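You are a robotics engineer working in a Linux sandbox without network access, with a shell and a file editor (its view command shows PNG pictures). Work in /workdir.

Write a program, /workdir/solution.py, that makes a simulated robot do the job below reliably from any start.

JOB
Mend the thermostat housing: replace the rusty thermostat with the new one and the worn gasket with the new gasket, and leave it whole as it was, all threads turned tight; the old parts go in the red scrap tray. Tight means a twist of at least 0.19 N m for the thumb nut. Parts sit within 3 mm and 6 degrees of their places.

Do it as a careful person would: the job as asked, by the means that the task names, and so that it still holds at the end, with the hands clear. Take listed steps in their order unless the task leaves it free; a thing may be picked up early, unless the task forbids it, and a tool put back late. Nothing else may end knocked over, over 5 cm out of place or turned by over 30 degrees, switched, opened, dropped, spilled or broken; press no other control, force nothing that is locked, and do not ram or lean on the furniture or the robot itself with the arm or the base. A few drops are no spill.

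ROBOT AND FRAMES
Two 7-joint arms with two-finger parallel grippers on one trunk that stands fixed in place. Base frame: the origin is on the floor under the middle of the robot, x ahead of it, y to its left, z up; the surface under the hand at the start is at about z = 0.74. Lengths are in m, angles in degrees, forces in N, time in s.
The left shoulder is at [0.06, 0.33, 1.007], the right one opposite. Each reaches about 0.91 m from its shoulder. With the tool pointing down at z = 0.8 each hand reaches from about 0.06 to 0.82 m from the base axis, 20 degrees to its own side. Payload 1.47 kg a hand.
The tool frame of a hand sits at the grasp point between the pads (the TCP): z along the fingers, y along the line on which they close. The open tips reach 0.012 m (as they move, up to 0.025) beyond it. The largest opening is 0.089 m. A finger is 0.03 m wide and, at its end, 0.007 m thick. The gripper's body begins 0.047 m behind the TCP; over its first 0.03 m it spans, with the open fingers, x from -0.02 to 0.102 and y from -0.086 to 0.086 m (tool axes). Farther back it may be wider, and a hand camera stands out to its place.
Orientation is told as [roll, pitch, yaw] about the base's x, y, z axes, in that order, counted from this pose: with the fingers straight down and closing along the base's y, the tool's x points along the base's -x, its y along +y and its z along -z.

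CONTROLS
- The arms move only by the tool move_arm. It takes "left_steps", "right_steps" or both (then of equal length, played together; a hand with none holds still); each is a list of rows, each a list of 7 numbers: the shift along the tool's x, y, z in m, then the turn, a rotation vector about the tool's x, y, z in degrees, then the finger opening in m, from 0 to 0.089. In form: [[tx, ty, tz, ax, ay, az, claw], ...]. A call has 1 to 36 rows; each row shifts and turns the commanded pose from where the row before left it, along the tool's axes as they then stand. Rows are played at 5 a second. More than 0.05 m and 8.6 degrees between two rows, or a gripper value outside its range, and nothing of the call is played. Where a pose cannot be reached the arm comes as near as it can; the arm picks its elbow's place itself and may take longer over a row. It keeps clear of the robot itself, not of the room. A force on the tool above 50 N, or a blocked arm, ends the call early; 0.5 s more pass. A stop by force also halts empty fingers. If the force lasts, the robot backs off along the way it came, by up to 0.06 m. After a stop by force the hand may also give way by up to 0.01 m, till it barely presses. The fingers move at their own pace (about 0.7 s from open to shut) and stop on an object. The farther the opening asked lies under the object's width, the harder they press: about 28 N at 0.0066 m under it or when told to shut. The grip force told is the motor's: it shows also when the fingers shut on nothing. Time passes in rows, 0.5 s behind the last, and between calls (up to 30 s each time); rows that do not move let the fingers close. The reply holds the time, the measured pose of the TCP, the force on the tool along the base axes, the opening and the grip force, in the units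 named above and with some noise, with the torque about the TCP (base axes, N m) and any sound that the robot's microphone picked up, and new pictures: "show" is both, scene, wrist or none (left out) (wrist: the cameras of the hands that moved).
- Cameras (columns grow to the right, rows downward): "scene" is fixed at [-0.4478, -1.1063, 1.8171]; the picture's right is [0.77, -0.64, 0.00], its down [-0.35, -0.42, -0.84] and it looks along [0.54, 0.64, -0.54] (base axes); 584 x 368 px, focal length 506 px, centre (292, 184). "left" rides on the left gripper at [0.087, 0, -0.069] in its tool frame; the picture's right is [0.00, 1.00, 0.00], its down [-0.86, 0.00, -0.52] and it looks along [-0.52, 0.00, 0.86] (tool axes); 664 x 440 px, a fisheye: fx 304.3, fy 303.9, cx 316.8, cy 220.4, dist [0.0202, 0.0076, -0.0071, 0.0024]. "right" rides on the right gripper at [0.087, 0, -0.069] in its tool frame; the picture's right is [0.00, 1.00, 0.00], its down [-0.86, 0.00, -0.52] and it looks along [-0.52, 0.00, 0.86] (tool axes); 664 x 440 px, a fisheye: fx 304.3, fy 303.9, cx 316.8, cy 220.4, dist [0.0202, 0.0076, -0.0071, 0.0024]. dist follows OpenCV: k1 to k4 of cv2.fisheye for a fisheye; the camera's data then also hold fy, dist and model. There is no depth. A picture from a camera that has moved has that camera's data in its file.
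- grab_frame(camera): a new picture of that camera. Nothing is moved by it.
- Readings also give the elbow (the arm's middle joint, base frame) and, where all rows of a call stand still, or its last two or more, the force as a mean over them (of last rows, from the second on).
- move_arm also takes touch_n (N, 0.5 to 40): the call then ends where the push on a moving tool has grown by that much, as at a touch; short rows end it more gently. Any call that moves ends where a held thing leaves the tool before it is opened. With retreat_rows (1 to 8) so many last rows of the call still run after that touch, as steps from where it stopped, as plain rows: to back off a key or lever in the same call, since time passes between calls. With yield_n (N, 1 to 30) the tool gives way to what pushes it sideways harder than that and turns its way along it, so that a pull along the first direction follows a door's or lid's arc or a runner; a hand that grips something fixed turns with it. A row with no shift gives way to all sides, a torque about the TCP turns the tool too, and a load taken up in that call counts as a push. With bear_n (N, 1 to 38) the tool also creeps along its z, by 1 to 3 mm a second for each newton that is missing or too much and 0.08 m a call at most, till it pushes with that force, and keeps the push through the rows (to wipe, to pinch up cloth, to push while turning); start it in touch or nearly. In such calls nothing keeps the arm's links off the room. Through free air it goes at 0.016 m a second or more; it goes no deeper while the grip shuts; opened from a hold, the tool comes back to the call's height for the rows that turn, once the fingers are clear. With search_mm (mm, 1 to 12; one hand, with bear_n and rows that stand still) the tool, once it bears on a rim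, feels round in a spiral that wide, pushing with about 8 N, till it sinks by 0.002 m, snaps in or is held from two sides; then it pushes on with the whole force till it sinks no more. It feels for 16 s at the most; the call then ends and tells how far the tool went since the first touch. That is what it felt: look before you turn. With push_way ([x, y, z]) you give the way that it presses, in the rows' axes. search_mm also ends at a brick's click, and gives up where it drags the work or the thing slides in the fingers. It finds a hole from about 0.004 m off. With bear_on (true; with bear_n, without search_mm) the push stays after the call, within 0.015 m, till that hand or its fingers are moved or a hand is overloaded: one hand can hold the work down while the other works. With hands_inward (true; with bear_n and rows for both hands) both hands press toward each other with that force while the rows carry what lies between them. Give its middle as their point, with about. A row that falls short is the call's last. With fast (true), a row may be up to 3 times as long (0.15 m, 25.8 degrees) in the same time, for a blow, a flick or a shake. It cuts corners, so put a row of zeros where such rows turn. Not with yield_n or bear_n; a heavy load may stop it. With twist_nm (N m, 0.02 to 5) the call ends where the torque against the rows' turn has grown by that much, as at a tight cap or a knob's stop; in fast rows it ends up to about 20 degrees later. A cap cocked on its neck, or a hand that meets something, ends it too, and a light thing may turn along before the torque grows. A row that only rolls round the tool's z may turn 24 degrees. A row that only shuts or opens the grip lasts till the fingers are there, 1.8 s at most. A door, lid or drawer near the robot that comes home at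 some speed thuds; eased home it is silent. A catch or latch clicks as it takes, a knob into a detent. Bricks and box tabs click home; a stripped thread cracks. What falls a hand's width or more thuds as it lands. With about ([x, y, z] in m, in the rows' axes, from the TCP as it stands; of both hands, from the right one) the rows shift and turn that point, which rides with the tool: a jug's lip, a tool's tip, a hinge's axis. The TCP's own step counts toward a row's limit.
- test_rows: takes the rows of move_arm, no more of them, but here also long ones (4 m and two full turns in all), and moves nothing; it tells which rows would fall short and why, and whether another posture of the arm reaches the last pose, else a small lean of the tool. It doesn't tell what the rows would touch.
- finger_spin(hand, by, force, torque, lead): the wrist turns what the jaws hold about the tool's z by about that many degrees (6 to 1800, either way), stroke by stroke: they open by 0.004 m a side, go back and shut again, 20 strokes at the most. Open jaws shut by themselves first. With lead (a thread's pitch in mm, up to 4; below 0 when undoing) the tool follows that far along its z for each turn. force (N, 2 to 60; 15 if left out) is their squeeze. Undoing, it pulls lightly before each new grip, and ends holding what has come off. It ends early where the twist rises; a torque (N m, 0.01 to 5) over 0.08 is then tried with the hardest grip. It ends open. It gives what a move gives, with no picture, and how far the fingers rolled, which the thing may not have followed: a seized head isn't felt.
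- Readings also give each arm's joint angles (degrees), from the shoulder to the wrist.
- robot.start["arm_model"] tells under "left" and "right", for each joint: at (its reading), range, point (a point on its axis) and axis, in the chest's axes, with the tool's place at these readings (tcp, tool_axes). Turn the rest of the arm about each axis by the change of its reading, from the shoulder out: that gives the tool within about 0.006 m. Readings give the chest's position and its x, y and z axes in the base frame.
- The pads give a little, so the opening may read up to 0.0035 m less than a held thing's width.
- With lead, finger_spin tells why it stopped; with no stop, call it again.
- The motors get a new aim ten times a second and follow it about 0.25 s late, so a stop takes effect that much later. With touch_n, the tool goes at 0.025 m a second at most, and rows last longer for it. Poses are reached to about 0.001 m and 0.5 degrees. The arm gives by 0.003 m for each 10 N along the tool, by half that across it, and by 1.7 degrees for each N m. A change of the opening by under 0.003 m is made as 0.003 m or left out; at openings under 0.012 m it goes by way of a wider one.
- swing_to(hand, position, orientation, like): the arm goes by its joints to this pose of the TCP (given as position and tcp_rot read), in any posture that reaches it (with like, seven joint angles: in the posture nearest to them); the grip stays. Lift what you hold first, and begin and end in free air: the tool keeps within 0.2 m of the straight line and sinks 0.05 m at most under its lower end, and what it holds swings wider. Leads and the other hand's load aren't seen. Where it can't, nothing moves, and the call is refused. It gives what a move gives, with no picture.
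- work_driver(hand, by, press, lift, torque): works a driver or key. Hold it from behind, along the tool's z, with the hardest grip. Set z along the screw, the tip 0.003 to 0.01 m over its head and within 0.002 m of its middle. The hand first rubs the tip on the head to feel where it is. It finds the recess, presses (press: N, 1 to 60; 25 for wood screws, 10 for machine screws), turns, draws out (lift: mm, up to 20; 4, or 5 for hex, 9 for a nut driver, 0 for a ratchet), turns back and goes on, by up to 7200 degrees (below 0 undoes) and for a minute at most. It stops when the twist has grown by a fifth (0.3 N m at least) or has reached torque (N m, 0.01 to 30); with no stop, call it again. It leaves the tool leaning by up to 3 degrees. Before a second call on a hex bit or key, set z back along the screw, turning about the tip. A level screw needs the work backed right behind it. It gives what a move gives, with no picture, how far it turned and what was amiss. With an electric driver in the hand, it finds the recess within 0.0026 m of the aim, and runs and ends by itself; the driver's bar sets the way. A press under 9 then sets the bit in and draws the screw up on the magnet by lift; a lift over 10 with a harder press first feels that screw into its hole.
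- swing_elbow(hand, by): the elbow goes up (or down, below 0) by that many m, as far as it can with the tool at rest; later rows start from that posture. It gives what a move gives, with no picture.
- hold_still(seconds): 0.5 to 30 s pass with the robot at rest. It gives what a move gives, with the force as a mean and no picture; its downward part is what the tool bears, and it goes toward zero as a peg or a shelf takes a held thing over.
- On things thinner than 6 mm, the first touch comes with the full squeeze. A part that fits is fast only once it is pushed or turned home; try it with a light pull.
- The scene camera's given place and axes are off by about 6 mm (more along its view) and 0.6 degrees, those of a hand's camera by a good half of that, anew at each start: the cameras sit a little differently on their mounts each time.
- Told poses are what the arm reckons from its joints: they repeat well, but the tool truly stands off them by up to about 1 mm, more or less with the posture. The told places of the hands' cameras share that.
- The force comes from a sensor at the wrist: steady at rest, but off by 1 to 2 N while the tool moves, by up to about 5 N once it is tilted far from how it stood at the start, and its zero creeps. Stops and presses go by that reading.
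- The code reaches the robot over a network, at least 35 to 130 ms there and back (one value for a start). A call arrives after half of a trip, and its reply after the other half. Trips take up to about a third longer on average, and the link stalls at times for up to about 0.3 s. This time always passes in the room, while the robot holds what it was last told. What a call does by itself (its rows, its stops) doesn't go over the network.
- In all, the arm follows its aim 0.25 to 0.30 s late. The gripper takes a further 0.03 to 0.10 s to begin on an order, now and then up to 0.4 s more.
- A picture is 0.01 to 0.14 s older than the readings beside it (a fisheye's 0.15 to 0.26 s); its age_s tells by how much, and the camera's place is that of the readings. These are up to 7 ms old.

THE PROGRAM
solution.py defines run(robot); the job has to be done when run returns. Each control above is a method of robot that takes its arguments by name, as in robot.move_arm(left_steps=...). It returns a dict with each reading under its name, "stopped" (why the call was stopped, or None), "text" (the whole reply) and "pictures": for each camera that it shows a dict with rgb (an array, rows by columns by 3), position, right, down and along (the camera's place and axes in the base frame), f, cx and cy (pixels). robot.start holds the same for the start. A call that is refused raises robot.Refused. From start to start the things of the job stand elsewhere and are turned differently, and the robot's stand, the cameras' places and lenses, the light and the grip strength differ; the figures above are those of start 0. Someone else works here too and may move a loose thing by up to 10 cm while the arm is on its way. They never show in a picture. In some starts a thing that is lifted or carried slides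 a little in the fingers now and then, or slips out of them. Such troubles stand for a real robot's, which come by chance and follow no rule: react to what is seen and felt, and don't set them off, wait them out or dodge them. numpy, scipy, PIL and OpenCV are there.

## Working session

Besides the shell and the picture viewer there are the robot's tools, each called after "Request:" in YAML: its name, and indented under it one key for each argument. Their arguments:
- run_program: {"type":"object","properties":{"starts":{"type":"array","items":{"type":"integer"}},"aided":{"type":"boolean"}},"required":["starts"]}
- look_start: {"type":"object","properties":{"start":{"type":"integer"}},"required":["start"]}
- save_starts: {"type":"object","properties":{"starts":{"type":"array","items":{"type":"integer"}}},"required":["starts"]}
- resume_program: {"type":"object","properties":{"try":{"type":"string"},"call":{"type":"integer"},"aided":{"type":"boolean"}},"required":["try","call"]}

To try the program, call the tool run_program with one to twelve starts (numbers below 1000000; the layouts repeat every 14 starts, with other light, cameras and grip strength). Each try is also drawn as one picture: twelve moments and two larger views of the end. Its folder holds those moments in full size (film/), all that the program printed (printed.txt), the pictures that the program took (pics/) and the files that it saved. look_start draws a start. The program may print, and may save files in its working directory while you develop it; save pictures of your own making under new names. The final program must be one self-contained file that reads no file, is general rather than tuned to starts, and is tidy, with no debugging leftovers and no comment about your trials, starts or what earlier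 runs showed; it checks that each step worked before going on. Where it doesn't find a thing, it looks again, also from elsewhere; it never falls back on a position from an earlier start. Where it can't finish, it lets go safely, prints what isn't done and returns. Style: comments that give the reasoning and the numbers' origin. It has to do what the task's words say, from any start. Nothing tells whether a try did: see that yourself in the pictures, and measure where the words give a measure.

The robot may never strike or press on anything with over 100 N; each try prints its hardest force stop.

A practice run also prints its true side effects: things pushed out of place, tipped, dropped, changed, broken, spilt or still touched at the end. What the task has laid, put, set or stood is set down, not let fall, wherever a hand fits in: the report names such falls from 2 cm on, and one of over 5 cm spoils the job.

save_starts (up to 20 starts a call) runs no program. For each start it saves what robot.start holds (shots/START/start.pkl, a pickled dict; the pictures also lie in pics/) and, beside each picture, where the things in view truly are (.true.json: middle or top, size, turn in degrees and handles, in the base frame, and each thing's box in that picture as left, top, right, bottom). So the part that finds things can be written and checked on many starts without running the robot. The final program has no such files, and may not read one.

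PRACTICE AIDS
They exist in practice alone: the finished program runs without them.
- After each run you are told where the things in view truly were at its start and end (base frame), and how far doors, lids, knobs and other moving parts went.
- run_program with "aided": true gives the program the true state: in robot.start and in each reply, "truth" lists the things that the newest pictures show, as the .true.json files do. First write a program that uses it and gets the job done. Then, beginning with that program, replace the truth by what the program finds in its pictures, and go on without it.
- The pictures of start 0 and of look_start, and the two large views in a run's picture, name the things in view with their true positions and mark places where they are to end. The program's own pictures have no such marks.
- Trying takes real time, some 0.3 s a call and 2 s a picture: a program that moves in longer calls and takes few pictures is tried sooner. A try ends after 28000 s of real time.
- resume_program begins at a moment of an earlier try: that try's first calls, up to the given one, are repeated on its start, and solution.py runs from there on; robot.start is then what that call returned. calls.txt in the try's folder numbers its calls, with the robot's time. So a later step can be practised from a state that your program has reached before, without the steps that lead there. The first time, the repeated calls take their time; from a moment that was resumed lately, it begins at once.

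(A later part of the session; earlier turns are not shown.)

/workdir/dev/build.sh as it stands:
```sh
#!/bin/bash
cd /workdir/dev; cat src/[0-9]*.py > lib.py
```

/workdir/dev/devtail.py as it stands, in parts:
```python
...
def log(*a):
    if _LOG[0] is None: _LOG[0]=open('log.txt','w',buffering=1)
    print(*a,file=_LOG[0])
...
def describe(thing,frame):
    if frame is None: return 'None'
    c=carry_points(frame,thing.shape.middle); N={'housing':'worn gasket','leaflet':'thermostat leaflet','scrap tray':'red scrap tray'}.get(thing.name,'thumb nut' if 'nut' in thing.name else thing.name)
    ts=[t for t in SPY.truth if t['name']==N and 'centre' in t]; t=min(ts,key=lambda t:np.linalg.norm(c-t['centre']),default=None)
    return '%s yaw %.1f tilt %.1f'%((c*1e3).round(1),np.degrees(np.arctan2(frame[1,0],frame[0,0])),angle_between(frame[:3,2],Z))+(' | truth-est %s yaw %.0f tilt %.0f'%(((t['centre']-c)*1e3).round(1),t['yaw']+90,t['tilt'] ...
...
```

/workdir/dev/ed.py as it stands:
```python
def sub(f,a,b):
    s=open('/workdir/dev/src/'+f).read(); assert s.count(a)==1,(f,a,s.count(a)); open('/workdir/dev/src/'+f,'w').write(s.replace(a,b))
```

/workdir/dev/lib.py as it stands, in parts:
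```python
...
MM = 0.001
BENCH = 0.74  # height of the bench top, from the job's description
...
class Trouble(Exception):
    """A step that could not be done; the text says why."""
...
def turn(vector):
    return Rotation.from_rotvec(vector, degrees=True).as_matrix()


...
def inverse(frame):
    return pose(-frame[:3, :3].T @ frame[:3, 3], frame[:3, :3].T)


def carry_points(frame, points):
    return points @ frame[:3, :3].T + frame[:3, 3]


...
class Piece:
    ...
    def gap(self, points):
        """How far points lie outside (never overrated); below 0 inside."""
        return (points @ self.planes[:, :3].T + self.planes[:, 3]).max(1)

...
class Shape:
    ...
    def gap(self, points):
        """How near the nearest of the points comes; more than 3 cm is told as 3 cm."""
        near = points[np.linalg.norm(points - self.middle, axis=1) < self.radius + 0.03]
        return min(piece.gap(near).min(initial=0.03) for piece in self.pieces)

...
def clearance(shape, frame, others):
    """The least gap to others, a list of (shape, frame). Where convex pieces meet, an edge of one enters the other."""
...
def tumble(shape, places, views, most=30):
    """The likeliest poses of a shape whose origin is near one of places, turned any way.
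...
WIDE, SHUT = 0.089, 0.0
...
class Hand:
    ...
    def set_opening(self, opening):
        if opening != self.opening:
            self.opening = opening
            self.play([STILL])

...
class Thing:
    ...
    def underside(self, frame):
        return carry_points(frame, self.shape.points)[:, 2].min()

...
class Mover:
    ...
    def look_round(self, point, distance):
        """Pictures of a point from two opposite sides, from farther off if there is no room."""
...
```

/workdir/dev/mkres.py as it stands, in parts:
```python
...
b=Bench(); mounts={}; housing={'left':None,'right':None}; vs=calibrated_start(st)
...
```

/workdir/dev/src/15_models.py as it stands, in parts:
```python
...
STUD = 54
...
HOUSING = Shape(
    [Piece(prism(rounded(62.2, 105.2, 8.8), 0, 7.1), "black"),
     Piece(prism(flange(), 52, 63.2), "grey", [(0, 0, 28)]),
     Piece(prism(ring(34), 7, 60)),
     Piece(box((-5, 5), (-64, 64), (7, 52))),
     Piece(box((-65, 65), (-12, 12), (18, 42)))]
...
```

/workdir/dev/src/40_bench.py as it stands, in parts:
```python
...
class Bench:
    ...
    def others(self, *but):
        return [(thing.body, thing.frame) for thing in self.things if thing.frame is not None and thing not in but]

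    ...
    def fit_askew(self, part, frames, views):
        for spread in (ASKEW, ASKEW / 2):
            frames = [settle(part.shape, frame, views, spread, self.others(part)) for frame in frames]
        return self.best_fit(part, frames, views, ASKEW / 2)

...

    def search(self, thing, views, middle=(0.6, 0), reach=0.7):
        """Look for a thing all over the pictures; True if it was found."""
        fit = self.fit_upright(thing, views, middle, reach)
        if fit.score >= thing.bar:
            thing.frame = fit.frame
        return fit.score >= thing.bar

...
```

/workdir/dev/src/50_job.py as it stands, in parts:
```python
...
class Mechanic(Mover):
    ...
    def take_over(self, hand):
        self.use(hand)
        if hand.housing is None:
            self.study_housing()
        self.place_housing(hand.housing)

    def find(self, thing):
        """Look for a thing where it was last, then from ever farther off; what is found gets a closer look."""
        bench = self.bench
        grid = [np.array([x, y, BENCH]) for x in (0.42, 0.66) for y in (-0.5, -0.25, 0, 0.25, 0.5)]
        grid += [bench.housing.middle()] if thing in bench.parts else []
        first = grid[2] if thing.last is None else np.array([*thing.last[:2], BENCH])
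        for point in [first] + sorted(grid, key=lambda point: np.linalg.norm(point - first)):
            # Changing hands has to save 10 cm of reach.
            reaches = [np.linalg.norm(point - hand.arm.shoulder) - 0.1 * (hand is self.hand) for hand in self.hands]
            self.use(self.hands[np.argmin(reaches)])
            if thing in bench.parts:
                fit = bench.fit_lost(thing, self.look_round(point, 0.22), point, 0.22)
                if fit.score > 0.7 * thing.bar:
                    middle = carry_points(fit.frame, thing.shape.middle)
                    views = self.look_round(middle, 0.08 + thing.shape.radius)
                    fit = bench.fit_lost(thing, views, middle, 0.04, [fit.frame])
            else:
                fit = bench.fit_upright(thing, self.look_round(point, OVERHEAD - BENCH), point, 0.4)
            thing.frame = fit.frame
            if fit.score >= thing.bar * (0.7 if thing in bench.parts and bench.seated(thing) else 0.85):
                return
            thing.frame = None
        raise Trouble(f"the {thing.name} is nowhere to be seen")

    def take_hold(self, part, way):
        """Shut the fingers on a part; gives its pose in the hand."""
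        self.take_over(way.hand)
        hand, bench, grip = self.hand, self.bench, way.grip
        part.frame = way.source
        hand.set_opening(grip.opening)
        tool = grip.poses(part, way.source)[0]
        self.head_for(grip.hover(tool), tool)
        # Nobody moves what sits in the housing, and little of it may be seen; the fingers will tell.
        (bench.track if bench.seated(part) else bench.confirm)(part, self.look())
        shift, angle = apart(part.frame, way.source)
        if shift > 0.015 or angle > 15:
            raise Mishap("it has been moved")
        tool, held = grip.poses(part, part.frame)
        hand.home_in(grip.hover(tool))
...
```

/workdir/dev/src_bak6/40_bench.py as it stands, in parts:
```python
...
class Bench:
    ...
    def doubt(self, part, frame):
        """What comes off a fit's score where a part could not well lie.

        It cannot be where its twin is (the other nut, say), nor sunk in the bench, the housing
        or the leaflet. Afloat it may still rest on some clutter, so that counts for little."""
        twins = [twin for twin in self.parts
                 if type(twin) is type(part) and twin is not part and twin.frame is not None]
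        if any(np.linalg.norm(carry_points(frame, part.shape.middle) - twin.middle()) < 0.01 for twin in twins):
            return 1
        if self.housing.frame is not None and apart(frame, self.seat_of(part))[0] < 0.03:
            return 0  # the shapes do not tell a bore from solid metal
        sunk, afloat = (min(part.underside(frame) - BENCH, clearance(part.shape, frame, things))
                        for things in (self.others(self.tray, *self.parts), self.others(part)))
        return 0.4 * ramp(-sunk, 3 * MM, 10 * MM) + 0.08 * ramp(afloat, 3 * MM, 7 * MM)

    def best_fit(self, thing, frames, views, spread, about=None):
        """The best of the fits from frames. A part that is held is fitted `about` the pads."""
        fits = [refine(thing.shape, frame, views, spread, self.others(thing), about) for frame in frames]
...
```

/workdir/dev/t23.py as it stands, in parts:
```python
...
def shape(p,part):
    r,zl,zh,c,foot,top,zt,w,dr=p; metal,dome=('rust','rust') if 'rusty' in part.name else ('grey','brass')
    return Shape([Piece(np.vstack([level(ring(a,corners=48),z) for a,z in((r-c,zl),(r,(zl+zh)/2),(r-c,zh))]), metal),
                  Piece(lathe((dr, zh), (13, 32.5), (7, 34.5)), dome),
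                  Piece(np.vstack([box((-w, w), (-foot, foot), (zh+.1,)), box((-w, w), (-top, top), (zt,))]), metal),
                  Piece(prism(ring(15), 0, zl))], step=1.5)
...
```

```bash
cd /workdir/dev; cp src_bak6/40_bench.py src_bak6/50_job.py src/; python3 - <<'EOF'
from ed import sub
sub('40_bench.py','''        sunk, afloat = (min(part.underside(frame) - BENCH, clearance(part.shape, frame, things))
                        for things in (self.others(self.tray, *self.parts), self.others(part)))
''','''        sunk, afloat = (min(part.underside(frame) - BENCH, clearance(part.shape, frame, things))
                        for things in (self.others(self.housing, self.tray, *self.parts), self.others(part)))
        if self.housing.frame is not None:
            # Only the part's own edges count here, since a stud may reach into its hollow.
            sunk = min(sunk, HOUSING.gap(carry_points(inverse(self.housing.frame) @ frame, part.shape.wire)))
''')
sub('40_bench.py','''    def search(self, thing, views, middle=(0.6, 0), reach=0.7):
''','''    def fit_hooked(self, part, views, hints):
        """A part that slipped over the housing may hang on a stud or in the bore, turned any way."""
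        flange = carry_points(self.housing.frame, np.array([(0, y, 60) for y in (0, -STUD, STUD)]) * MM)
        return self.fit_askew(part, hints + tumble(part.shape, flange, views), views)

    def search(self, thing, views, middle=(0.6, 0), reach=0.7):
''')
EOF
grep -n "def gasket_shape" -A22 src/15_models.py; grep -n "^HOUSING" -B2 -A16 src/15_models.py; grep -n "^OUTLET" -B2 -A16 src/15_models.py; for s in 243 248 251; do grep -n "FIND\|INJECT\|!!!\|PICK\|INSERT" ../runs/039_start$s/log.txt | tail -5; done; cat dv.py
```

```text
23:def gasket_shape(colour):
24-    """A flat ring like the flange, with a raised tab on either side."""
25-    holes = [(0, STUD, 5), (0, -STUD, 5), (0, 0, 25.3)]
26-    return Shape([Piece(prism(flange(0.4), 0, 3.6), colour, holes)]
27-                 + [Piece(box((s * near, s * 55.6), (-8.7, 8.7), (0, high)), colour)
28-                    for s in (-1, 1) for near, high in ((30, 3.6), (47.2, 11.3))])
29-
30-
31-def thermostat_shape(metal, dome):
32-    """Disc, dome, bridge, body and the pin under it."""
33-    body = np.vstack([ring(14), [(x, y) for x in (-15.7, 15.7) for y in (-5, 5)]])
34-    return Shape([Piece(lathe((26.1, 26.4), (26.9, 27.8), (26.1, 29.2)), metal),
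35-                  Piece(lathe((17.1, 29.2), (13, 32.5), (7, 34.5)), dome),
36-                  Piece(np.vstack([box((-6, 6), (-21, 21), (29.3,)), box((-6, 6), (-11, 11), (46.4,))]), metal),
37-                  Piece(prism(body, 3.3, 26.4), metal),
38-                  Piece(prism(ring(6.5, corners=16), 0, 3.3), dome)], step=1.5)
39-
40-
41-# Base plate, flange, barrel, ribs, hose stubs, the two studs and the four bolt heads.
42-HOUSING = Shape(
43-    [Piece(prism(rounded(62.2, 105.2, 8.8), 0, 7.1), "black"),
44-     Piece(prism(flange(), 52, 63.2), "grey", [(0, 0, 28)]),
45-     Piece(prism(ring(34), 7, 60)),
40-
41-# Base plate, flange, barrel, ribs, hose stubs, the two studs and the four bolt heads.
42:HOUSING = Shape(
43-    [Piece(prism(rounded(62.2, 105.2, 8.8), 0, 7.1), "black"),
44-     Piece(prism(flange(), 52, 63.2), "grey", [(0, 0, 28)]),
45-     Piece(prism(ring(34), 7, 60)),
46-     Piece(box((-5, 5), (-64, 64), (7, 52))),
47-     Piece(box((-65, 65), (-12, 12), (18, 42)))]
48-    + [Piece(prism(ring(3.7, 0, y, 16), 63.2, 86), "grey") for y in (-STUD, STUD)]
49-    + [Piece(prism(ring(10, x, y, 12), 7, 15)) for x in (-48, 48) for y in (-91, 91)], step=3)
50-OUTLET = Shape([Piece(prism(flange(), 0.5, 8.7), "grey", [(0, STUD, 4.9), (0, -STUD, 4.9)]),
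51-                Piece(lathe((29.2, 8.7), (29.2, 17), (27, 25), (17, 33)))]
52-               + pipe(17, [(0, 25, 0), (0, 47, 0), (3, 53.8, 47), (34.5, 83, 47)], "grey"))
53-NUT = Shape([Piece(prism(ring(9), 0, 20.8), "brass"), Piece(prism(ring(12.8), 20.8, 30.5), "black")], step=1.5)
54-TRAY = Shape([Piece(np.vstack([level(rounded(107, 72, 12), 0), level(rounded(110, 75, 12), 23)]), "red")], step=8)
55-TRAY_WALLS = Shape([Piece(box((s * 107, s * 110), (-75, 75), (0, 24))) for s in (-1, 1)]
56-                   + [Piece(box((-110, 110), (s * 72, s * 75), (0, 24))) for s in (-1, 1)])
57-# The leaflet is a tent card that leans back; its origin is the middle of its front edge.
58-LEAFLET = Shape([Piece(np.vstack([box((0, 187), (-210, 210), (4,)), box((146,), (-210, 210), (262,))]),
48-    + [Piece(prism(ring(3.7, 0, y, 16), 63.2, 86), "grey") for y in (-STUD, STUD)]
49-    + [Piece(prism(ring(10, x, y, 12), 7, 15)) for x in (-48, 48) for y in (-91, 91)], step=3)
50:OUTLET = Shape([Piece(prism(flange(), 0.5, 8.7), "grey", [(0, STUD, 4.9), (0, -STUD, 4.9)]),
51-                Piece(lathe((29.2, 8.7), (29.2, 17), (27, 25), (17, 33)))]
52-               + pipe(17, [(0, 25, 0), (0, 47, 0), (3, 53.8, 47), (34.5, 83, 47)], "grey"))
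53-NUT = Shape([Piece(prism(ring(9), 0, 20.8), "brass"), Piece(prism(ring(12.8), 20.8, 30.5), "black")], step=1.5)
54-TRAY = Shape([Piece(np.vstack([level(rounded(107, 72, 12), 0), level(rounded(110, 75, 12), 23)]), "red")], step=8)
55-TRAY_WALLS = Shape([Piece(box((s * 107, s * 110), (-75, 75), (0, 24))) for s in (-1, 1)]
56-                   + [Piece(box((-110, 110), (s * 72, s * 75), (0, 24))) for s in (-1, 1)])
57-# The leaflet is a tent card that leans back; its origin is the middle of its front edge.
58-LEAFLET = Shape([Piece(np.vstack([box((0, 187), (-210, 210), (4,)), box((146,), (-210, 210), (262,))]),
59-                       "grey")], step=10)
212:PICK worn gasket ('left', 0, 'tool tilt 0', 'goal', array([597., 270., 744.]), 'tilt 0')
225:INJECT worn gasket
228:!!! Mishap set_down it slipped out of the fingers
232:FIND worn gasket
306:!!! Trouble find the worn gasket is nowhere to be seen
293:PICK worn gasket ('left', 0, 'tool tilt 0', 'goal', array([638., 357., 744.]), 'tilt 0')
310:INJECT worn gasket
313:!!! Mishap set_down it slipped out of the fingers
317:FIND worn gasket
400:!!! Trouble find the worn gasket is nowhere to be seen
84:PICK right thumb nut ('right', 0, 'tool tilt 0', 'goal', array([500., -90., 740.]), 'tilt 0')
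162:PICK water outlet ('right', 0, 'tool tilt 0', 'goal', array([ 440., -320.,  740.]), 'tilt 0')
179:!!! Mishap set_down it slipped out of the fingers
183:FIND water outlet
267:!!! Trouble find the water outlet is nowhere to be seen
import pickle,json,glob,sys,time
from lib import *
import lib
from PIL import Image
np.set_printoptions(suppress=True,precision=3,linewidth=170)
R0=np.diag([-1.,1.,-1.])
def rot(rpy): return Rotation.from_euler('xyz',rpy,degrees=True).as_matrix()@R0
def mkview(pic,rd,mounts,h=None):
    if h is None: h=min(('left','right'),key=lambda h:np.linalg.norm(np.array(rd[h+'_position'])-pic['position']))
    tool=pose(rd[h+'_position'],rot(rd[h+'_tcp_rot']))
    if h not in mounts: mounts[h]=Mount(pic,tool); mounts[h].place=np.array([0.087,0,-0.069])
    v=View(pic,mounts[h],tool,rd[h+'_width']); v.h=h; v.rd=rd
    return v
def lv(f,mounts=None):
    d=pickle.load(open('/workdir/runs/'+f+'.pkl','rb')); v=mkview(d['pic'],d['rd'],{} if mounts is None else mounts); v.truth=d.get('truth') or d['rd'].get('truth') or json.load(open('/workdir/shots/0/pics/000_scene.true.json'))['things']; v.name=f; return v
def startviews(i,mounts=None):
    s=pickle.load(open(f'/workdir/shots/{i}/start.pkl','rb')); mounts={} if mounts is None else mounts; out=[]
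    for h in('left','right'):
        v=mkview(s['pictures'][h],s,mounts,h); v.truth=json.load(open(f'/workdir/shots/{i}/pics/000_{h}.true.json'))['things']; v.name=f'{i}{h}'; out.append(v)
    return out
def tru(v,name): return [t for t in v.truth if t['name']==name and 'centre' in t]
def overlay(v,items,zoom=3,half=110,centre=None,gain=1.3):
    if centre is None: centre=v.project(carry_points(items[0][1],items[0][0].middle))
    M=np.array([[zoom,0,zoom*(half-centre[0])],[0,zoom,zoom*(half-centre[1])]],float); n=int(2*half*zoom)
    im=cv2.warpAffine(np.clip(v.picture['rgb']*float(gain),0,255).astype(np.uint8),M,(n,n),flags=cv2.INTER_CUBIC)
    for k,(sh,fr) in enumerate(items):
        eye=v.camera()[:3,3]; e=sh.seen_from(carry_points(inverse(fr),eye)); P=carry_points(fr,e.point); ok=np.ones(len(P),bool)
        for s2,f2 in items:
            if f2 is not fr: ok&=~s2.hides(carry_points(inverse(f2),P),carry_points(inverse(f2),eye))
        uv=v.project(P[ok]); c=sample(v.clear,uv)>0.5 if len(uv) else []
        for (x,y),r,cl in zip(uv@M[:,:2].T+M[:,2],e.rim[ok],c):
            if abs(x)<5000 and abs(y)<5000: cv2.circle(im,(int(x*16),int(y*16)),14,((255,255,0) if r else (255,0,255)) if cl else (255,0,0),-1,cv2.LINE_AA,4)
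    cv2.putText(im,getattr(v,'name',''),(5,15),0,0.5,(255,255,255),1)
    return im
def sheet(ims,cols,f='/tmp/a.png'):
    h=max(i.shape[0] for i in ims);w=max(i.shape[1] for i in ims); rows=(len(ims)+cols-1)//cols
    M=np.zeros((rows*h,cols*w,3),np.uint8)
    for k,im in enumerate(ims): M[k//cols*h:k//cols*h+im.shape[0],k%cols*w:k%cols*w+im.shape[1]]=im if im.ndim==3 else im[...,None]
    Image.fromarray(M).save(f)
def hpose(v):
    t=tru(v,'worn gasket')[0]['centre']; return pose([t[0],t[1],BENCH])
def up(fr,z,y=0): return fr@pose([0,y*MM,z*MM])
def closed(H): return [(gasket_shape('rust'),up(H,64)),(OUTLET,up(H,68)),(NUT,up(H,78,54)),(NUT,up(H,78,-54))]

def cal(st):
    MC=pickle.load(open('/workdir/dev/mounts.pkl','rb')); out={}
    for h in('left','right'):
        m=Mount.__new__(Mount); m.place=np.array([0.087,0,-0.069]); m.change=MC[st][h].copy(); out[h]=m
    return out
def lc(f): return lv(f,cal(int(f.split('/')[0].split('start')[1])))
def names(pat): return [f[14:-4] for f in sorted(glob.glob('/workdir/runs/'+pat+'.pkl'))]
def alltruth(i):
    T={}
    for c in('scene','left','right'):
        for t in json.load(open(f'/workdir/shots/{i}/pics/000_{c}.true.json'))['things']:
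            if 'centre' in t or 'top' in t: T[t['name']]=t
    for n in names(f'01[23]_start{i%14}/*'):
        for t in pickle.load(open('/workdir/runs/'+n+'.pkl','rb'))['truth'] or []:
            if 'centre' in t or 'top' in t: T.setdefault(t['name'],t)
    return T
def calibrated_start(i):
    out=[]
    for v in startviews(i):
        align_camera(View(v.picture,v.mount,v.tool,None)); u=View(v.picture,v.mount,v.tool,0.089); u.name=v.name; u.truth=v.truth; u.h=v.h; out.append(u)
    return out
def lj(f):
    """a picture of a job run, with its calibrated mount and the frames known then"""
    d=pickle.load(open('/workdir/runs/'+f+'.pkl','rb')); h='left' if f[-1]=='l' else 'right'
    m=Mount.__new__(Mount); m.place,m.change=d['mount']; v=mkview(d['pic'],d['rd'],{h:m},h); v.truth=d['truth']; v.name=f; v.frames=d['frames']; v.held=d['held']; return v
def benchof(v):
    b=Bench()
    for t in b.things: t.frame=v.frames.get(t.name)
    b.by={t.name:t for t in b.things}; return b
```

```bash
cd /workdir/dev; python3 - <<'EOF'
from ed import sub
sub('50_job.py','''            thing.frame = None
        raise Trouble(f"the {thing.name} is nowhere to be seen")
''','''            thing.frame = None
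        if not (thing in bench.parts and self.find_hooked(thing)):
            raise Trouble(f"the {thing.name} is nowhere to be seen")

    def find_hooked(self, part):
        """The last place to look for a part is the housing itself, with each hand in turn."""
        middle, hints = self.bench.housing.frame[:3, 3] + Z * 0.06, []
        for hand in self.hands:
            self.take_over(hand)
            for distance in (0.2, 0.08 + part.shape.radius):
                fit = self.bench.fit_hooked(part, self.look_round(middle, distance), hints)
                hints = [fit.frame]
            if fit.score >= 0.85 * part.bar:
                part.frame = fit.frame
                return True
        return False
''')
EOF
cat > e8.py <<'EOF'
def script(job,b):
    part=next(p for p in b.parts if p.frame is None and p.name==NAME)
    job.hand.opening=WIDE
    job.hand.set_opening(0.08)
    log('FOUND',job.find_hooked(part),describe(part,part.frame))
    part.slipped=True
    (job.scrap if 'worn' in NAME else job.lay_aside)(part)
    print('retrieved')
EOF
sed -n 225,236p ../runs/039_start243/log.txt | cut -c1-220; sed -n 300,310p ../runs/039_start243/log.txt | cut -c1-220; sed -n 395,404p ../runs/039_start248/log.txt | cut -c1-220; sed -n 262,270p ../runs/039_start251/log.txt | cut -c1-220; ls ../shots | head -50 | tr '\n' ' '; ls ../runs/039_start243 | head -5; head -3 ../runs/039_start243/calls.txt
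```

```text
INJECT worn gasket
  172  361.7 l 7r d[28.3 61.   4.4] a[-0.2 -0.  38.6]  -> [585.9  38.1 868.7] rot[ -0.2   0.5 -38.3] w26.3 F[ 0.4 -0.9  0. ] m0.3 T0.01 J7 -175 
  173  362.7 l 1r d[0. 0. 0.] a[0. 0. 0.]  -> [585.9  38.1 868.7] rot[ -0.2   0.5 -38.3] w8.4 F[ 0.4 -1.   0.1] m-0.1 T0.01 J7 -175 
!!! Mishap set_down it slipped out of the fingers
FREE_HAND
  174  363.9 l 1r d[0. 0. 0.] a[0. 0. 0.]  -> [585.9  38.1 868.7] rot[ -0.2   0.5 -38.3] w29.7 F[ 0.7 -0.7  0.1] m-0.1 T0.01 J7 -175 
  175  366.8 l 11r d[  0.5   0.  -55. ] a[0. 0. 0.] touch_n=8 -> [586.4  38.  923.7] rot[ -0.2   0.4 -38.3] w29.7 F[-0.4 -1.  -0.2] T0.01 J7 -175 
FIND worn gasket
  176  368.0 l 1r d[0. 0. 0.] a[0. 0. 0.]  -> [586.3  37.8 923.7] rot[ -0.2   0.4 -38.3] w88.8 F[-0.4 -0.9 -0.1] m-0.0 T0.00 J7 -175 
  177  370.6 l swing_to  -> [545.1  70.5 960.4] rot[-0.2  0.2 62.1] w88.8 F[ 0.5 -0.7 -0.3] T0.01 J7 -90 
  178  371.4 l 1r d[0. 0. 0.] a[0. 0. 0.] show=wrist -> [545.1  70.1 960.2] rot[-0.1  0.2 61.9] w88.8 F[ 0.3 -0.8 -0.2] m-0.2 T0.01 J7 -90 
  179  375.8 l swing_to  -> [545.3  70.3 960.2] rot[  -0.1    0.2 -118.2] w88.8 F[-0.3 -0.6  0. ] T0.01 J7 90 
  220  538.2 r swing_to  -> [ 419.9 -499.7  960.1] rot[-0.1  0.  64.7] w88.8 F[-0.2 -0.6  0.6] T0.00 J7 90 
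  221  539.0 r 1r d[0. 0. 0.] a[0. 0. 0.] show=wrist -> [ 420.  -500.1  960. ] rot[-0.1  0.  64.8] w88.8 F[-0.3  0.   0.6] m0.4 T0.00 J7 90 
  222  543.4 r swing_to  -> [ 420.  -500.4  960.1] rot[   0.2   -0.1 -115.2] w88.8 F[-0.2 -0.1  0.3] T0.00 J7 -90 
  223  544.3 r 1r d[0. 0. 0.] a[0. 0. 0.] show=wrist -> [ 420.1 -500.2  960.1] rot[   0.2   -0.1 -115.2] w88.8 F[-0.3 -0.5  0.4] m0.4 T0.00 J7 -89 
      fit worn gasket s0.24 [ 558.8 -420.6  752.5] yaw 72.3 tilt 3.0 | truth-est [-19.8 452.6  40.5] yaw -51 tilt 59
      fit worn gasket s0.30 [ 548.6 -409.1  749.5] yaw 179.5 tilt 4.3 | truth-est [ -9.6 441.1  43.5] yaw -51 tilt 59
!!! Trouble find the worn gasket is nowhere to be seen
FREE_HAND
PARK
  224  550.9 r swing_to  -> [ 299.6 -459.9 1080.3] rot[  0.3  -0.2 -90. ] w88.8 F[-0.2 -0.2  0.6] T0.00 J7 -118 
END real 1017 cpu 87
  281  700.8 r 1r d[0. 0. 0.] a[0. 0. 0.] show=wrist -> [ 420.2 -499.8  959.5] rot[-0.1  0.  64.7] w88.5 F[ 0.2 -0.3 -0.3] m-0.2 T0.00 J7 90 
  282  705.1 r swing_to  -> [ 420.4 -499.6  959.5] rot[   0.1    0.1 -115.1] w88.5 F[-0.1 -0.4 -0.1] T-0.01 J7 -90 
  283  705.9 r 1r d[0. 0. 0.] a[0. 0. 0.] show=wrist -> [ 420.4 -499.6  959.5] rot[   0.1    0.1 -115.2] w88.5 F[-0.1 -0.4  0. ] m-0.0 T-0.01 J7 -90 
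      fit worn gasket s0.17 [ 317.  -315.7  753.6] yaw 22.2 tilt 9.6 | truth-est [378.  504.7  40.4] yaw -19 tilt 46
      fit worn gasket s0.18 [ 313.9 -313.4  745.6] yaw 23.4 tilt 179.2 | truth-est [381.1 502.4  48.4] yaw -19 tilt 46
!!! Trouble find the worn gasket is nowhere to be seen
FREE_HAND
PARK
  284  712.5 r swing_to  -> [ 299.8 -460.2 1080.4] rot[  0.1   0.  -90.1] w88.5 F[-0.5 -0.5 -0.1] T0.00 J7 -118 
END real 1349 cpu 135
  199  539.2 l 1r d[0. 0. 0.] a[0. 0. 0.] show=wrist -> [378.4 480.8 955. ] rot[-11.9   0.  115.3] w88.9 F[ 1.1  0.8 -0.4] m-0.7 T0.01 J7 -89 
  200  543.6 l swing_to  -> [378.5 480.9 955. ] rot[ 11.8   0.  -64.9] w88.9 F[ 0.7  1.4 -0.9] T-0.01 J7 89 
  201  544.4 l 1r d[0. 0. 0.] a[0. 0. 0.] show=wrist -> [378.5 480.9 955. ] rot[ 11.8   0.  -65. ] w88.9 F[ 0.9  1.  -0.8] m-0.8 T0.01 J7 89 
      fit water outlet s0.22 [286.6 585.2 787.9] yaw 25.1 tilt 0.0 | truth-est [ 338.4 -704.2   36.1] yaw 33 tilt 65
      fit water outlet s0.18 [414.9 656.2 783.8] yaw 27.1 tilt 76.8 | truth-est [ 210.1 -775.2   40.2] yaw 33 tilt 65
!!! Trouble find the water outlet is nowhere to be seen
FREE_HAND
PARK
  202  559.2 l swing_to  -> [ 299.7  460.  1080.4] rot[-0.3 -0.1 89.9] w88.9 F[ 0.5  1.2 -0.1] T0.02 J7 -118 
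0 1 10 11 12 13 2 3 4 5 6 7 8 9 003l.pkl
005l.pkl
009l.pkl
061l.pkl
063l.pkl
1 11.9 s swing_to
2 13.8 s swing_to
3 14.7 s move_arm
```

Request:
save_starts:
  starts: [243,248,251]

```text
shots/243: start.pkl, pics/000_scene.true.json, pics/000_right.true.json, pics/000_left.true.json
shots/248: start.pkl, pics/000_scene.true.json, pics/000_right.true.json, pics/000_left.true.json
shots/251: start.pkl, pics/000_scene.true.json, pics/000_right.true.json, pics/000_left.true.json
```

```bash
cd /workdir/dev; cat > e8.py <<'EOF'
def script(job,b):
    b.wall=b.cells[0,(b.bare>0.7).sum(0)>=5,1].max()
    part=next(p for p in b.parts if p.frame is None)
    log('FOUND',job.find_hooked(part),describe(part,part.frame))
    part.slipped=True
    (job.scrap if 'worn' in part.name else job.lay_aside)(part)
    print('retrieved')
EOF
python3 mkres.py 039_start243 223 e8.py && cd .. && python3 -c "import solution"
```

```text
(no output)
```

Request:
resume_program:
  try: "039_start243"
  call: 223
  aided: true

```text
start 243: the program ran to its end; ended at 641 s after 30 calls; force stops 0; side effects: none; picture: runs/041_start243/film.png
truly, at the start (base frame, m): new thermostat middle [0.611, -0.226, 0.763], turned -79.0 degrees; new gasket middle [0.596, -0.473, 0.757], turned 90.0 degrees; water outlet middle [0.55, -0.03, 0.855], turned -90.0 degrees; thumb nut middle [0.545, 0.024, 0.834], turned -90.0 degrees; thumb nut middle [0.545, -0.084, 0.834], turned -90.0 degrees; worn gasket middle [0.545, -0.03, 0.81], turned -90.0 degrees; red scrap tray top [0.61, 0.243, 0.744], turned -72.0 degrees; drilled block middle [0.525, -0.24, 0.756], turned -90.0 degrees
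truly, at the end (base frame, m): new thermostat middle [0.611, -0.226, 0.763], turned -79.0 degrees; new gasket middle [0.596, -0.473, 0.757], turned 90.0 degrees; thumb nut middle [0.4, -0.15, 0.756], turned 40.0 degrees; rusty thermostat middle [0.545, -0.03, 0.798], turned -90.0 degrees; worn gasket middle [0.628, 0.22, 0.75], turned 108.0 degrees; red scrap tray top [0.61, 0.243, 0.744], turned -72.0 degrees; red scrap tray middle [0.61, 0.243, 0.752], turned -72.0 degrees; belt pulley middle [0.417, -0.43, 0.749], turned -92.0 degrees; thermostat leaflet middle [0.783, -0.155, 0.873], turned -95.0 degrees; ribbed board middle [0.555, -0.417, 0.748], turned -60.0 degrees; drilled block middle [0.525, -0.24, 0.756], turned -90.0 degrees
retrieved
```

```bash
cd /workdir/dev; cut -c1-200 ../runs/041_start243/log.txt | grep -v " swing_to\| 1r d" | head -40; python3 mkres.py 039_start248 283 e8.py && cd .. && python3 -c "import solution"
```

```text
PARK
      fit worn gasket s0.66 [538.7  32.  792.7] yaw -16.8 tilt 58.3 | truth-est [0.3 0.  0.3] yaw -51 tilt 59
      fit worn gasket s0.66 [538.4  31.9 792.6] yaw -16.7 tilt 58.5 | truth-est [0.6 0.1 0.4] yaw -51 tilt 59
FOUND True [538.4  31.9 792.6] yaw -16.7 tilt 58.5 | truth-est [0.6 0.1 0.4] yaw -51 tilt 59
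PICK worn gasket ('left', 'waist', 'tool tilt 39', 'goal', array([621., 219., 744.]), 'tilt 0')
      fit worn gasket s0.61 [538.9  31.3 793.8] yaw 163.2 tilt 58.6 | truth-est [ 0.1  0.7 -0.8] yaw -51 tilt 59
      fit worn gasket s0.59 [539.   31.3 794. ] yaw 163.2 tilt 58.6 | truth-est [-0.   0.7 -1. ] yaw -51 tilt 59
  236  612.7 l 2r d[ 1.3  0.5 -0.5] a[-0.1 -0.1  0.1]  -> [601.4  51.5 889.9] rot[ 34.9  19.2 142.2] w29.7 F[-0.4 -0.2 -0.5] T0.03 J7 -53 
  237  613.8 l 2r d[0.2 0.1 0. ] a[0.  0.  0.3]  -> [601.3  51.6 889.7] rot[ 34.9  19.7 141.7] w29.7 F[-0.5 -0.6 -0.4] T0.04 J7 -54 
  238  614.8 l 2r d[ 0.3  0.1 -0.1] a[ 0.1 -0.1 -0.2]  -> [601.3  51.6 889.8] rot[ 34.9  19.7 141.7] w29.7 F[-0.4 -0.3 -0.5] T0.03 J7 -54 
  239  615.9 l 2r d[ 0.3  0.1 -0. ] a[ 0.1 -0.1 -0.2]  -> [602.1  50.8 890. ] rot[ 34.4  19.2 142. ] w29.7 F[-0.1 -0.5 -0.4] T0.00 J7 -53 
  240  618.5 l 9r d[-17.7   0.2  41.4] a[0. 0. 0.] touch_n=5 -> [583.2  36.2 852.4] rot[ 34.4  19.2 142. ] w29.7 F[-0.3 -0.1 -0.8] T0.03 J7 -56 
  241  620.1 l 5r d[-3.9  0.   9.2] a[0. 0. 0.] touch_n=3 -> [578.8  33.  844.2] rot[ 34.4  19.2 142. ] w29.7 F[ 0.  -0.6 -0.9] T0.00 J7 -57 
  243  624.6 l 14r d[ 18.2  29.4 -42.8] a[0. 0. 0.] touch_n=15 -> [578.9  32.9 899.2] rot[ 34.4  19.2 142.1] w17.9 F[-0.5 -0.4 -0.9] T0.04 J7 -52 
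SET_DOWN worn gasket
      fit worn gasket s0.27 [621.9 218.8 805.5] yaw 17.9 tilt 0.2 | truth-est [ 1.1  0.2 -2.5] yaw 198 tilt 2
      fit worn gasket s0.64 [621.2 218.7 802.9] yaw 17.8 tilt 2.7 | truth-est [1.8 0.3 0.1] yaw 198 tilt 2
      held [-41.   -0.1  51.6] [0.1 2.7 0.3] nominal [-42.4   0.   49.9]
      fit scrap tray s0.46 [606.1 242.8 751.5] yaw 108.3 tilt 0.0 | truth-est [3.9 0.2 0.5] yaw 18 tilt 0
      fit scrap tray s0.75 [611.6 244.6 751.5] yaw 108.2 tilt 0.0 | truth-est [-1.6 -1.6  0.5] yaw 18 tilt 0
  249  634.6 l 10r d[24.3  0.1 40.2] a[0. 0. 0.] touch_n=5 -> [568.4 200.5 775. ] rot[ -0.2 -31.   18.7] w17.9 F[ 0.1 -0.4 -0.6] T0.06 J7 -72 
  250  635.9 l 10r d[ 7.3  0.  12. ] a[0. 0. 0.] touch_n=2.5 -> [568.1 200.7 773.3] rot[ -0.2 -31.   18.6] w17.9 F[ 0.5 -0.6  0. ] T0.07 J7 -71 STOP stopped in row 4 (left hand): the force on the tool
  252  639.8 l 11r d[-28.3  -0.  -47.1] a[0. 0. 0.] touch_n=8 -> [568.2 201.  828.4] rot[ -0.2 -30.9  18.7] w30.5 F[-0.1 -0.5 -0.6] T0.06 J7 -87 
      fit worn gasket s0.76 [626.8 220.  750.1] yaw 18.6 tilt 0.2 | truth-est [ 1.2 -0.  -0.1] yaw 198 tilt 0
      fit worn gasket s0.77 [626.8 220.  750.1] yaw 18.6 tilt 0.2 | truth-est [ 1.2 -0.  -0.1] yaw 198 tilt 0
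END real 146 cpu 43
```

Request:
resume_program:
  try: "039_start248"
  call: 283
  aided: true

```text
start 248: the program ran to its end; ended at 793 s after 28 calls; force stops 0; side effects: none; picture: runs/042_start248/film.png
truly, at the start (base frame, m): new thermostat middle [0.799, 0.015, 0.763], turned 5.0 degrees; new gasket middle [0.737, -0.276, 0.762], turned -70.0 degrees; water outlet middle [0.7, 0.12, 0.855], turned -90.0 degrees; thumb nut middle [0.695, 0.174, 0.834], turned -90.0 degrees; thumb nut middle [0.695, 0.066, 0.834], turned -90.0 degrees; worn gasket middle [0.695, 0.12, 0.81], turned -90.0 degrees; red scrap tray top [0.637, 0.387, 0.744], turned -100.0 degrees; belt pulley middle [0.567, -0.28, 0.749], turned -92.0 degrees
truly, at the end (base frame, m): new thermostat middle [0.799, 0.015, 0.763], turned 5.0 degrees; new gasket middle [0.737, -0.276, 0.762], turned -70.0 degrees; water outlet middle [0.526, -0.135, 0.787], turned -119.0 degrees; thumb nut middle [0.52, 0.216, 0.756], turned 131.0 degrees; thumb nut middle [0.55, -0.001, 0.756], turned -168.0 degrees; rusty thermostat middle [0.695, 0.12, 0.798], turned -90.0 degrees; worn gasket middle [0.635, 0.417, 0.75], turned -100.0 degrees; red scrap tray top [0.637, 0.387, 0.744], turned -100.0 degrees; red scrap tray middle [0.637, 0.387, 0.752], turned -100.0 degrees
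retrieved
```

```bash
cd /workdir/dev; cut -c1-200 ../runs/042_start248/log.txt | grep -v " swing_to\| 1r d" | head -8; python3 mkres.py 039_start251 201 e8.py && cd .. && python3 -c "import solution"
```

```text
PARK
      fit worn gasket s0.73 [694.1 190.5 794.1] yaw 170.9 tilt 46.0 | truth-est [ 0.9 -1.5 -0.1] yaw -19 tilt 46
      fit worn gasket s0.70 [694.4 190.4 794.1] yaw -9.1 tilt 45.9 | truth-est [ 0.6 -1.4 -0.1] yaw -19 tilt 46
FOUND True [694.4 190.4 794.1] yaw -9.1 tilt 45.9 | truth-est [ 0.6 -1.4 -0.1] yaw -19 tilt 46
PICK worn gasket ('left', 'waist', 'tool tilt 47', 'goal', array([634., 414., 744.]), 'tilt 0')
      fit worn gasket s0.67 [694.7 190.2 794.4] yaw 170.9 tilt 46.1 | truth-est [ 0.3 -1.2 -0.4] yaw -19 tilt 46
      fit worn gasket s0.69 [694.7 190.1 794.4] yaw 170.8 tilt 46.0 | truth-est [ 0.3 -1.1 -0.4] yaw -19 tilt 46
  296  768.2 l 2r d[ 0.5  0.4 -0.2] a[-0.1  0.2  0.2]  -> [755.2 233.2 856. ] rot[ 45.7  12.4 173.9] w30.3 F[ 0.6 -0.6  0. ] T-0.11 J7 -37 
```

Request:
resume_program:
  try: "039_start251"
  call: 201
  aided: true

```text
start 251: the program ran to its end; ended at 634 s after 28 calls; force stops 0; side effects: none; picture: runs/043_start251/film.png
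truly, at the start (base frame, m): new thermostat middle [0.501, -0.192, 0.763], turned -157.0 degrees; new gasket middle [0.612, -0.436, 0.758], turned 137.0 degrees; water outlet middle [0.65, -0.03, 0.855], turned -90.0 degrees; thumb nut middle [0.645, 0.024, 0.834], turned -90.0 degrees; thumb nut middle [0.645, -0.084, 0.834], turned -90.0 degrees; worn gasket middle [0.645, -0.03, 0.81], turned -90.0 degrees; red scrap tray top [0.575, 0.235, 0.744], turned -75.0 degrees; red scrap tray middle [0.575, 0.235, 0.752], turned -75.0 degrees
truly, at the end (base frame, m): new thermostat middle [0.501, -0.192, 0.763], turned -157.0 degrees; new gasket middle [0.612, -0.436, 0.758], turned 137.0 degrees; water outlet middle [0.472, -0.31, 0.787], turned -91.0 degrees; thumb nut middle [0.471, 0.07, 0.756], turned 96.0 degrees; thumb nut middle [0.499, -0.09, 0.756], turned 96.0 degrees; rusty thermostat middle [0.645, -0.03, 0.798], turned -90.0 degrees; worn gasket middle [0.646, -0.029, 0.81], turned -90.0 degrees; red scrap tray top [0.575, 0.235, 0.744], turned -75.0 degrees; belt pulley middle [0.517, -0.43, 0.749], turned -92.0 degrees; drilled block middle [0.625, -0.24, 0.756], turned -90.0 degrees; ribbed board middle [0.669, -0.459, 0.748], turned -114.0 degrees
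retrieved
```

```bash
cd /workdir/dev; cut -c1-200 ../runs/043_start251/log.txt | grep -v " swing_to\| 1r d" | head -40; cat src_bak6/[0-9]*.py | diff - lib_old.py && echo same; ./build.sh; python3 fake.py 0 0 3 9; awk 'length>120' src/*.py
```

```text
      fit water outlet s0.55 [ 623.8 -120.3  824.2] yaw -9.3 tilt 64.5 | truth-est [ 1.2  1.3 -0.2] yaw 33 tilt 65
      fit water outlet s0.53 [ 624.1 -119.6  822.6] yaw -9.7 tilt 65.6 | truth-est [0.9 0.6 1.4] yaw 33 tilt 65
FOUND True [ 624.1 -119.6  822.6] yaw -9.7 tilt 65.6 | truth-est [0.9 0.6 1.4] yaw 33 tilt 65
STAND_UP water outlet
PICK water outlet ('right', 'waist', 'tool tilt 49', 'goal', array([ 466., -310.,  740.]), 'tilt 0')
PARK
      fit water outlet s0.47 [ 624.1 -119.8  822.6] yaw -9.8 tilt 65.6 | truth-est [0.9 0.8 1.4] yaw 33 tilt 65
      fit water outlet s0.50 [ 623.6 -119.5  822.8] yaw -10.0 tilt 65.6 | truth-est [1.4 0.5 1.2] yaw 33 tilt 65
  214  609.3 r 2r d[-0.1  0.1 -0.2] a[-0.  0.  0.]  -> [ 647.2 -165.9  870.4] rot[ -48.4   11.6 -158.4] w51.8 F[ 0.4 -2.2  1. ] T-0.04 J7 -49 
  215  610.3 r 2r d[-0.   0.   0.1] a[-0.1  0.1  0.1]  -> [ 647.1 -165.9  870.5] rot[ -48.4   11.6 -158.9] w51.8 F[ 0.5 -2.2  1. ] T-0.03 J7 -49 
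  216  612.7 r 9r d[-13.3  -0.1  43. ] a[0. 0. 0.] touch_n=5 -> [ 628.9 -138.2  839. ] rot[ -48.4   11.6 -158.9] w51.8 F[ 0.6 -2.5  0.7] T-0.01 J7 -52 
  217  614.4 r 5r d[-3.  -0.   9.6] a[0. 0. 0.] touch_n=3 -> [ 624.7 -131.9  832.3] rot[ -48.4   11.6 -158.9] w51.8 F[ 0.5 -2.5  0.9] T-0.02 J7 -52 
  219  619.0 r 14r d[ 11.  -40.2 -35.9] a[0. 0. 0.] touch_n=15 -> [ 625.  -132.6  888.6] rot[ -48.3   11.6 -158.8] w33.8 F[ 0.6 -2.6 -1.5] T-0.01 J7 -47 
SET_DOWN water outlet
  220  620.0 r 2r d[ 1.  -3.7 -3.3] a[0. 0. 0.] touch_n=15 -> [ 624.7 -132.6  893.2] rot[ -48.3   11.5 -158.9] w33.8 F[ 0.6 -2.5 -1.1] T-0.02 J7 -47 
      fit water outlet s0.41 [ 471.9 -310.1  843.8] yaw -0.1 tilt 1.2 | truth-est [ 0.1  0.1 -1.8] yaw 1 tilt 3
      fit water outlet s0.45 [ 470.5 -310.   842.7] yaw 1.0 tilt 2.6 | truth-est [ 1.5  0.  -0.7] yaw 1 tilt 3
      held [24.8  0.4 58.8] [-0.8 -2.7 -0.6] nominal [26.6 -0.  57.4]
  225  627.2 r 10r d[25.5  0.3 39.5] a[0. 0. 0.] touch_n=5 -> [ 477.9 -310.2  810.2] rot[ -0.2 -32.9 178.9] w33.8 F[-0.5 -1.4 -1.1] T-0.12 J7 2 
  226  629.2 r 10r d[ 7.6  0.1 11.8] a[0. 0. 0.] touch_n=2.5 -> [ 478.  -310.4  803.7] rot[ -0.2 -32.9 178.9] w33.8 F[-0.4 -1.8 -1.3] T-0.15 J7 2 STOP stopped in row 7 (right hand): the force on the t
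  228  633.2 r 11r d[-29.9   0.  -46.2] a[0. 0. 0.] touch_n=8 -> [ 478.3 -310.4  859.1] rot[ -0.2 -32.8 178.9] w52.6 F[-0.5 -1.7  0.8] T-0.14 J7 2 
      fit water outlet s0.50 [ 470.4 -310.4  787.6] yaw -0.4 tilt 0.0 | truth-est [ 1.6  0.4 -0.6] yaw -1 tilt 0
      fit water outlet s0.50 [ 470.6 -310.5  787.9] yaw -0.5 tilt 0.0 | truth-est [ 1.4  0.5 -0.9] yaw -1 tilt 0
END real 121 cpu 35
same
start 0 ok 10.6s swings 42
start 3 ok 11.6s swings 43
start 9 ok 11.1s swings 41
```

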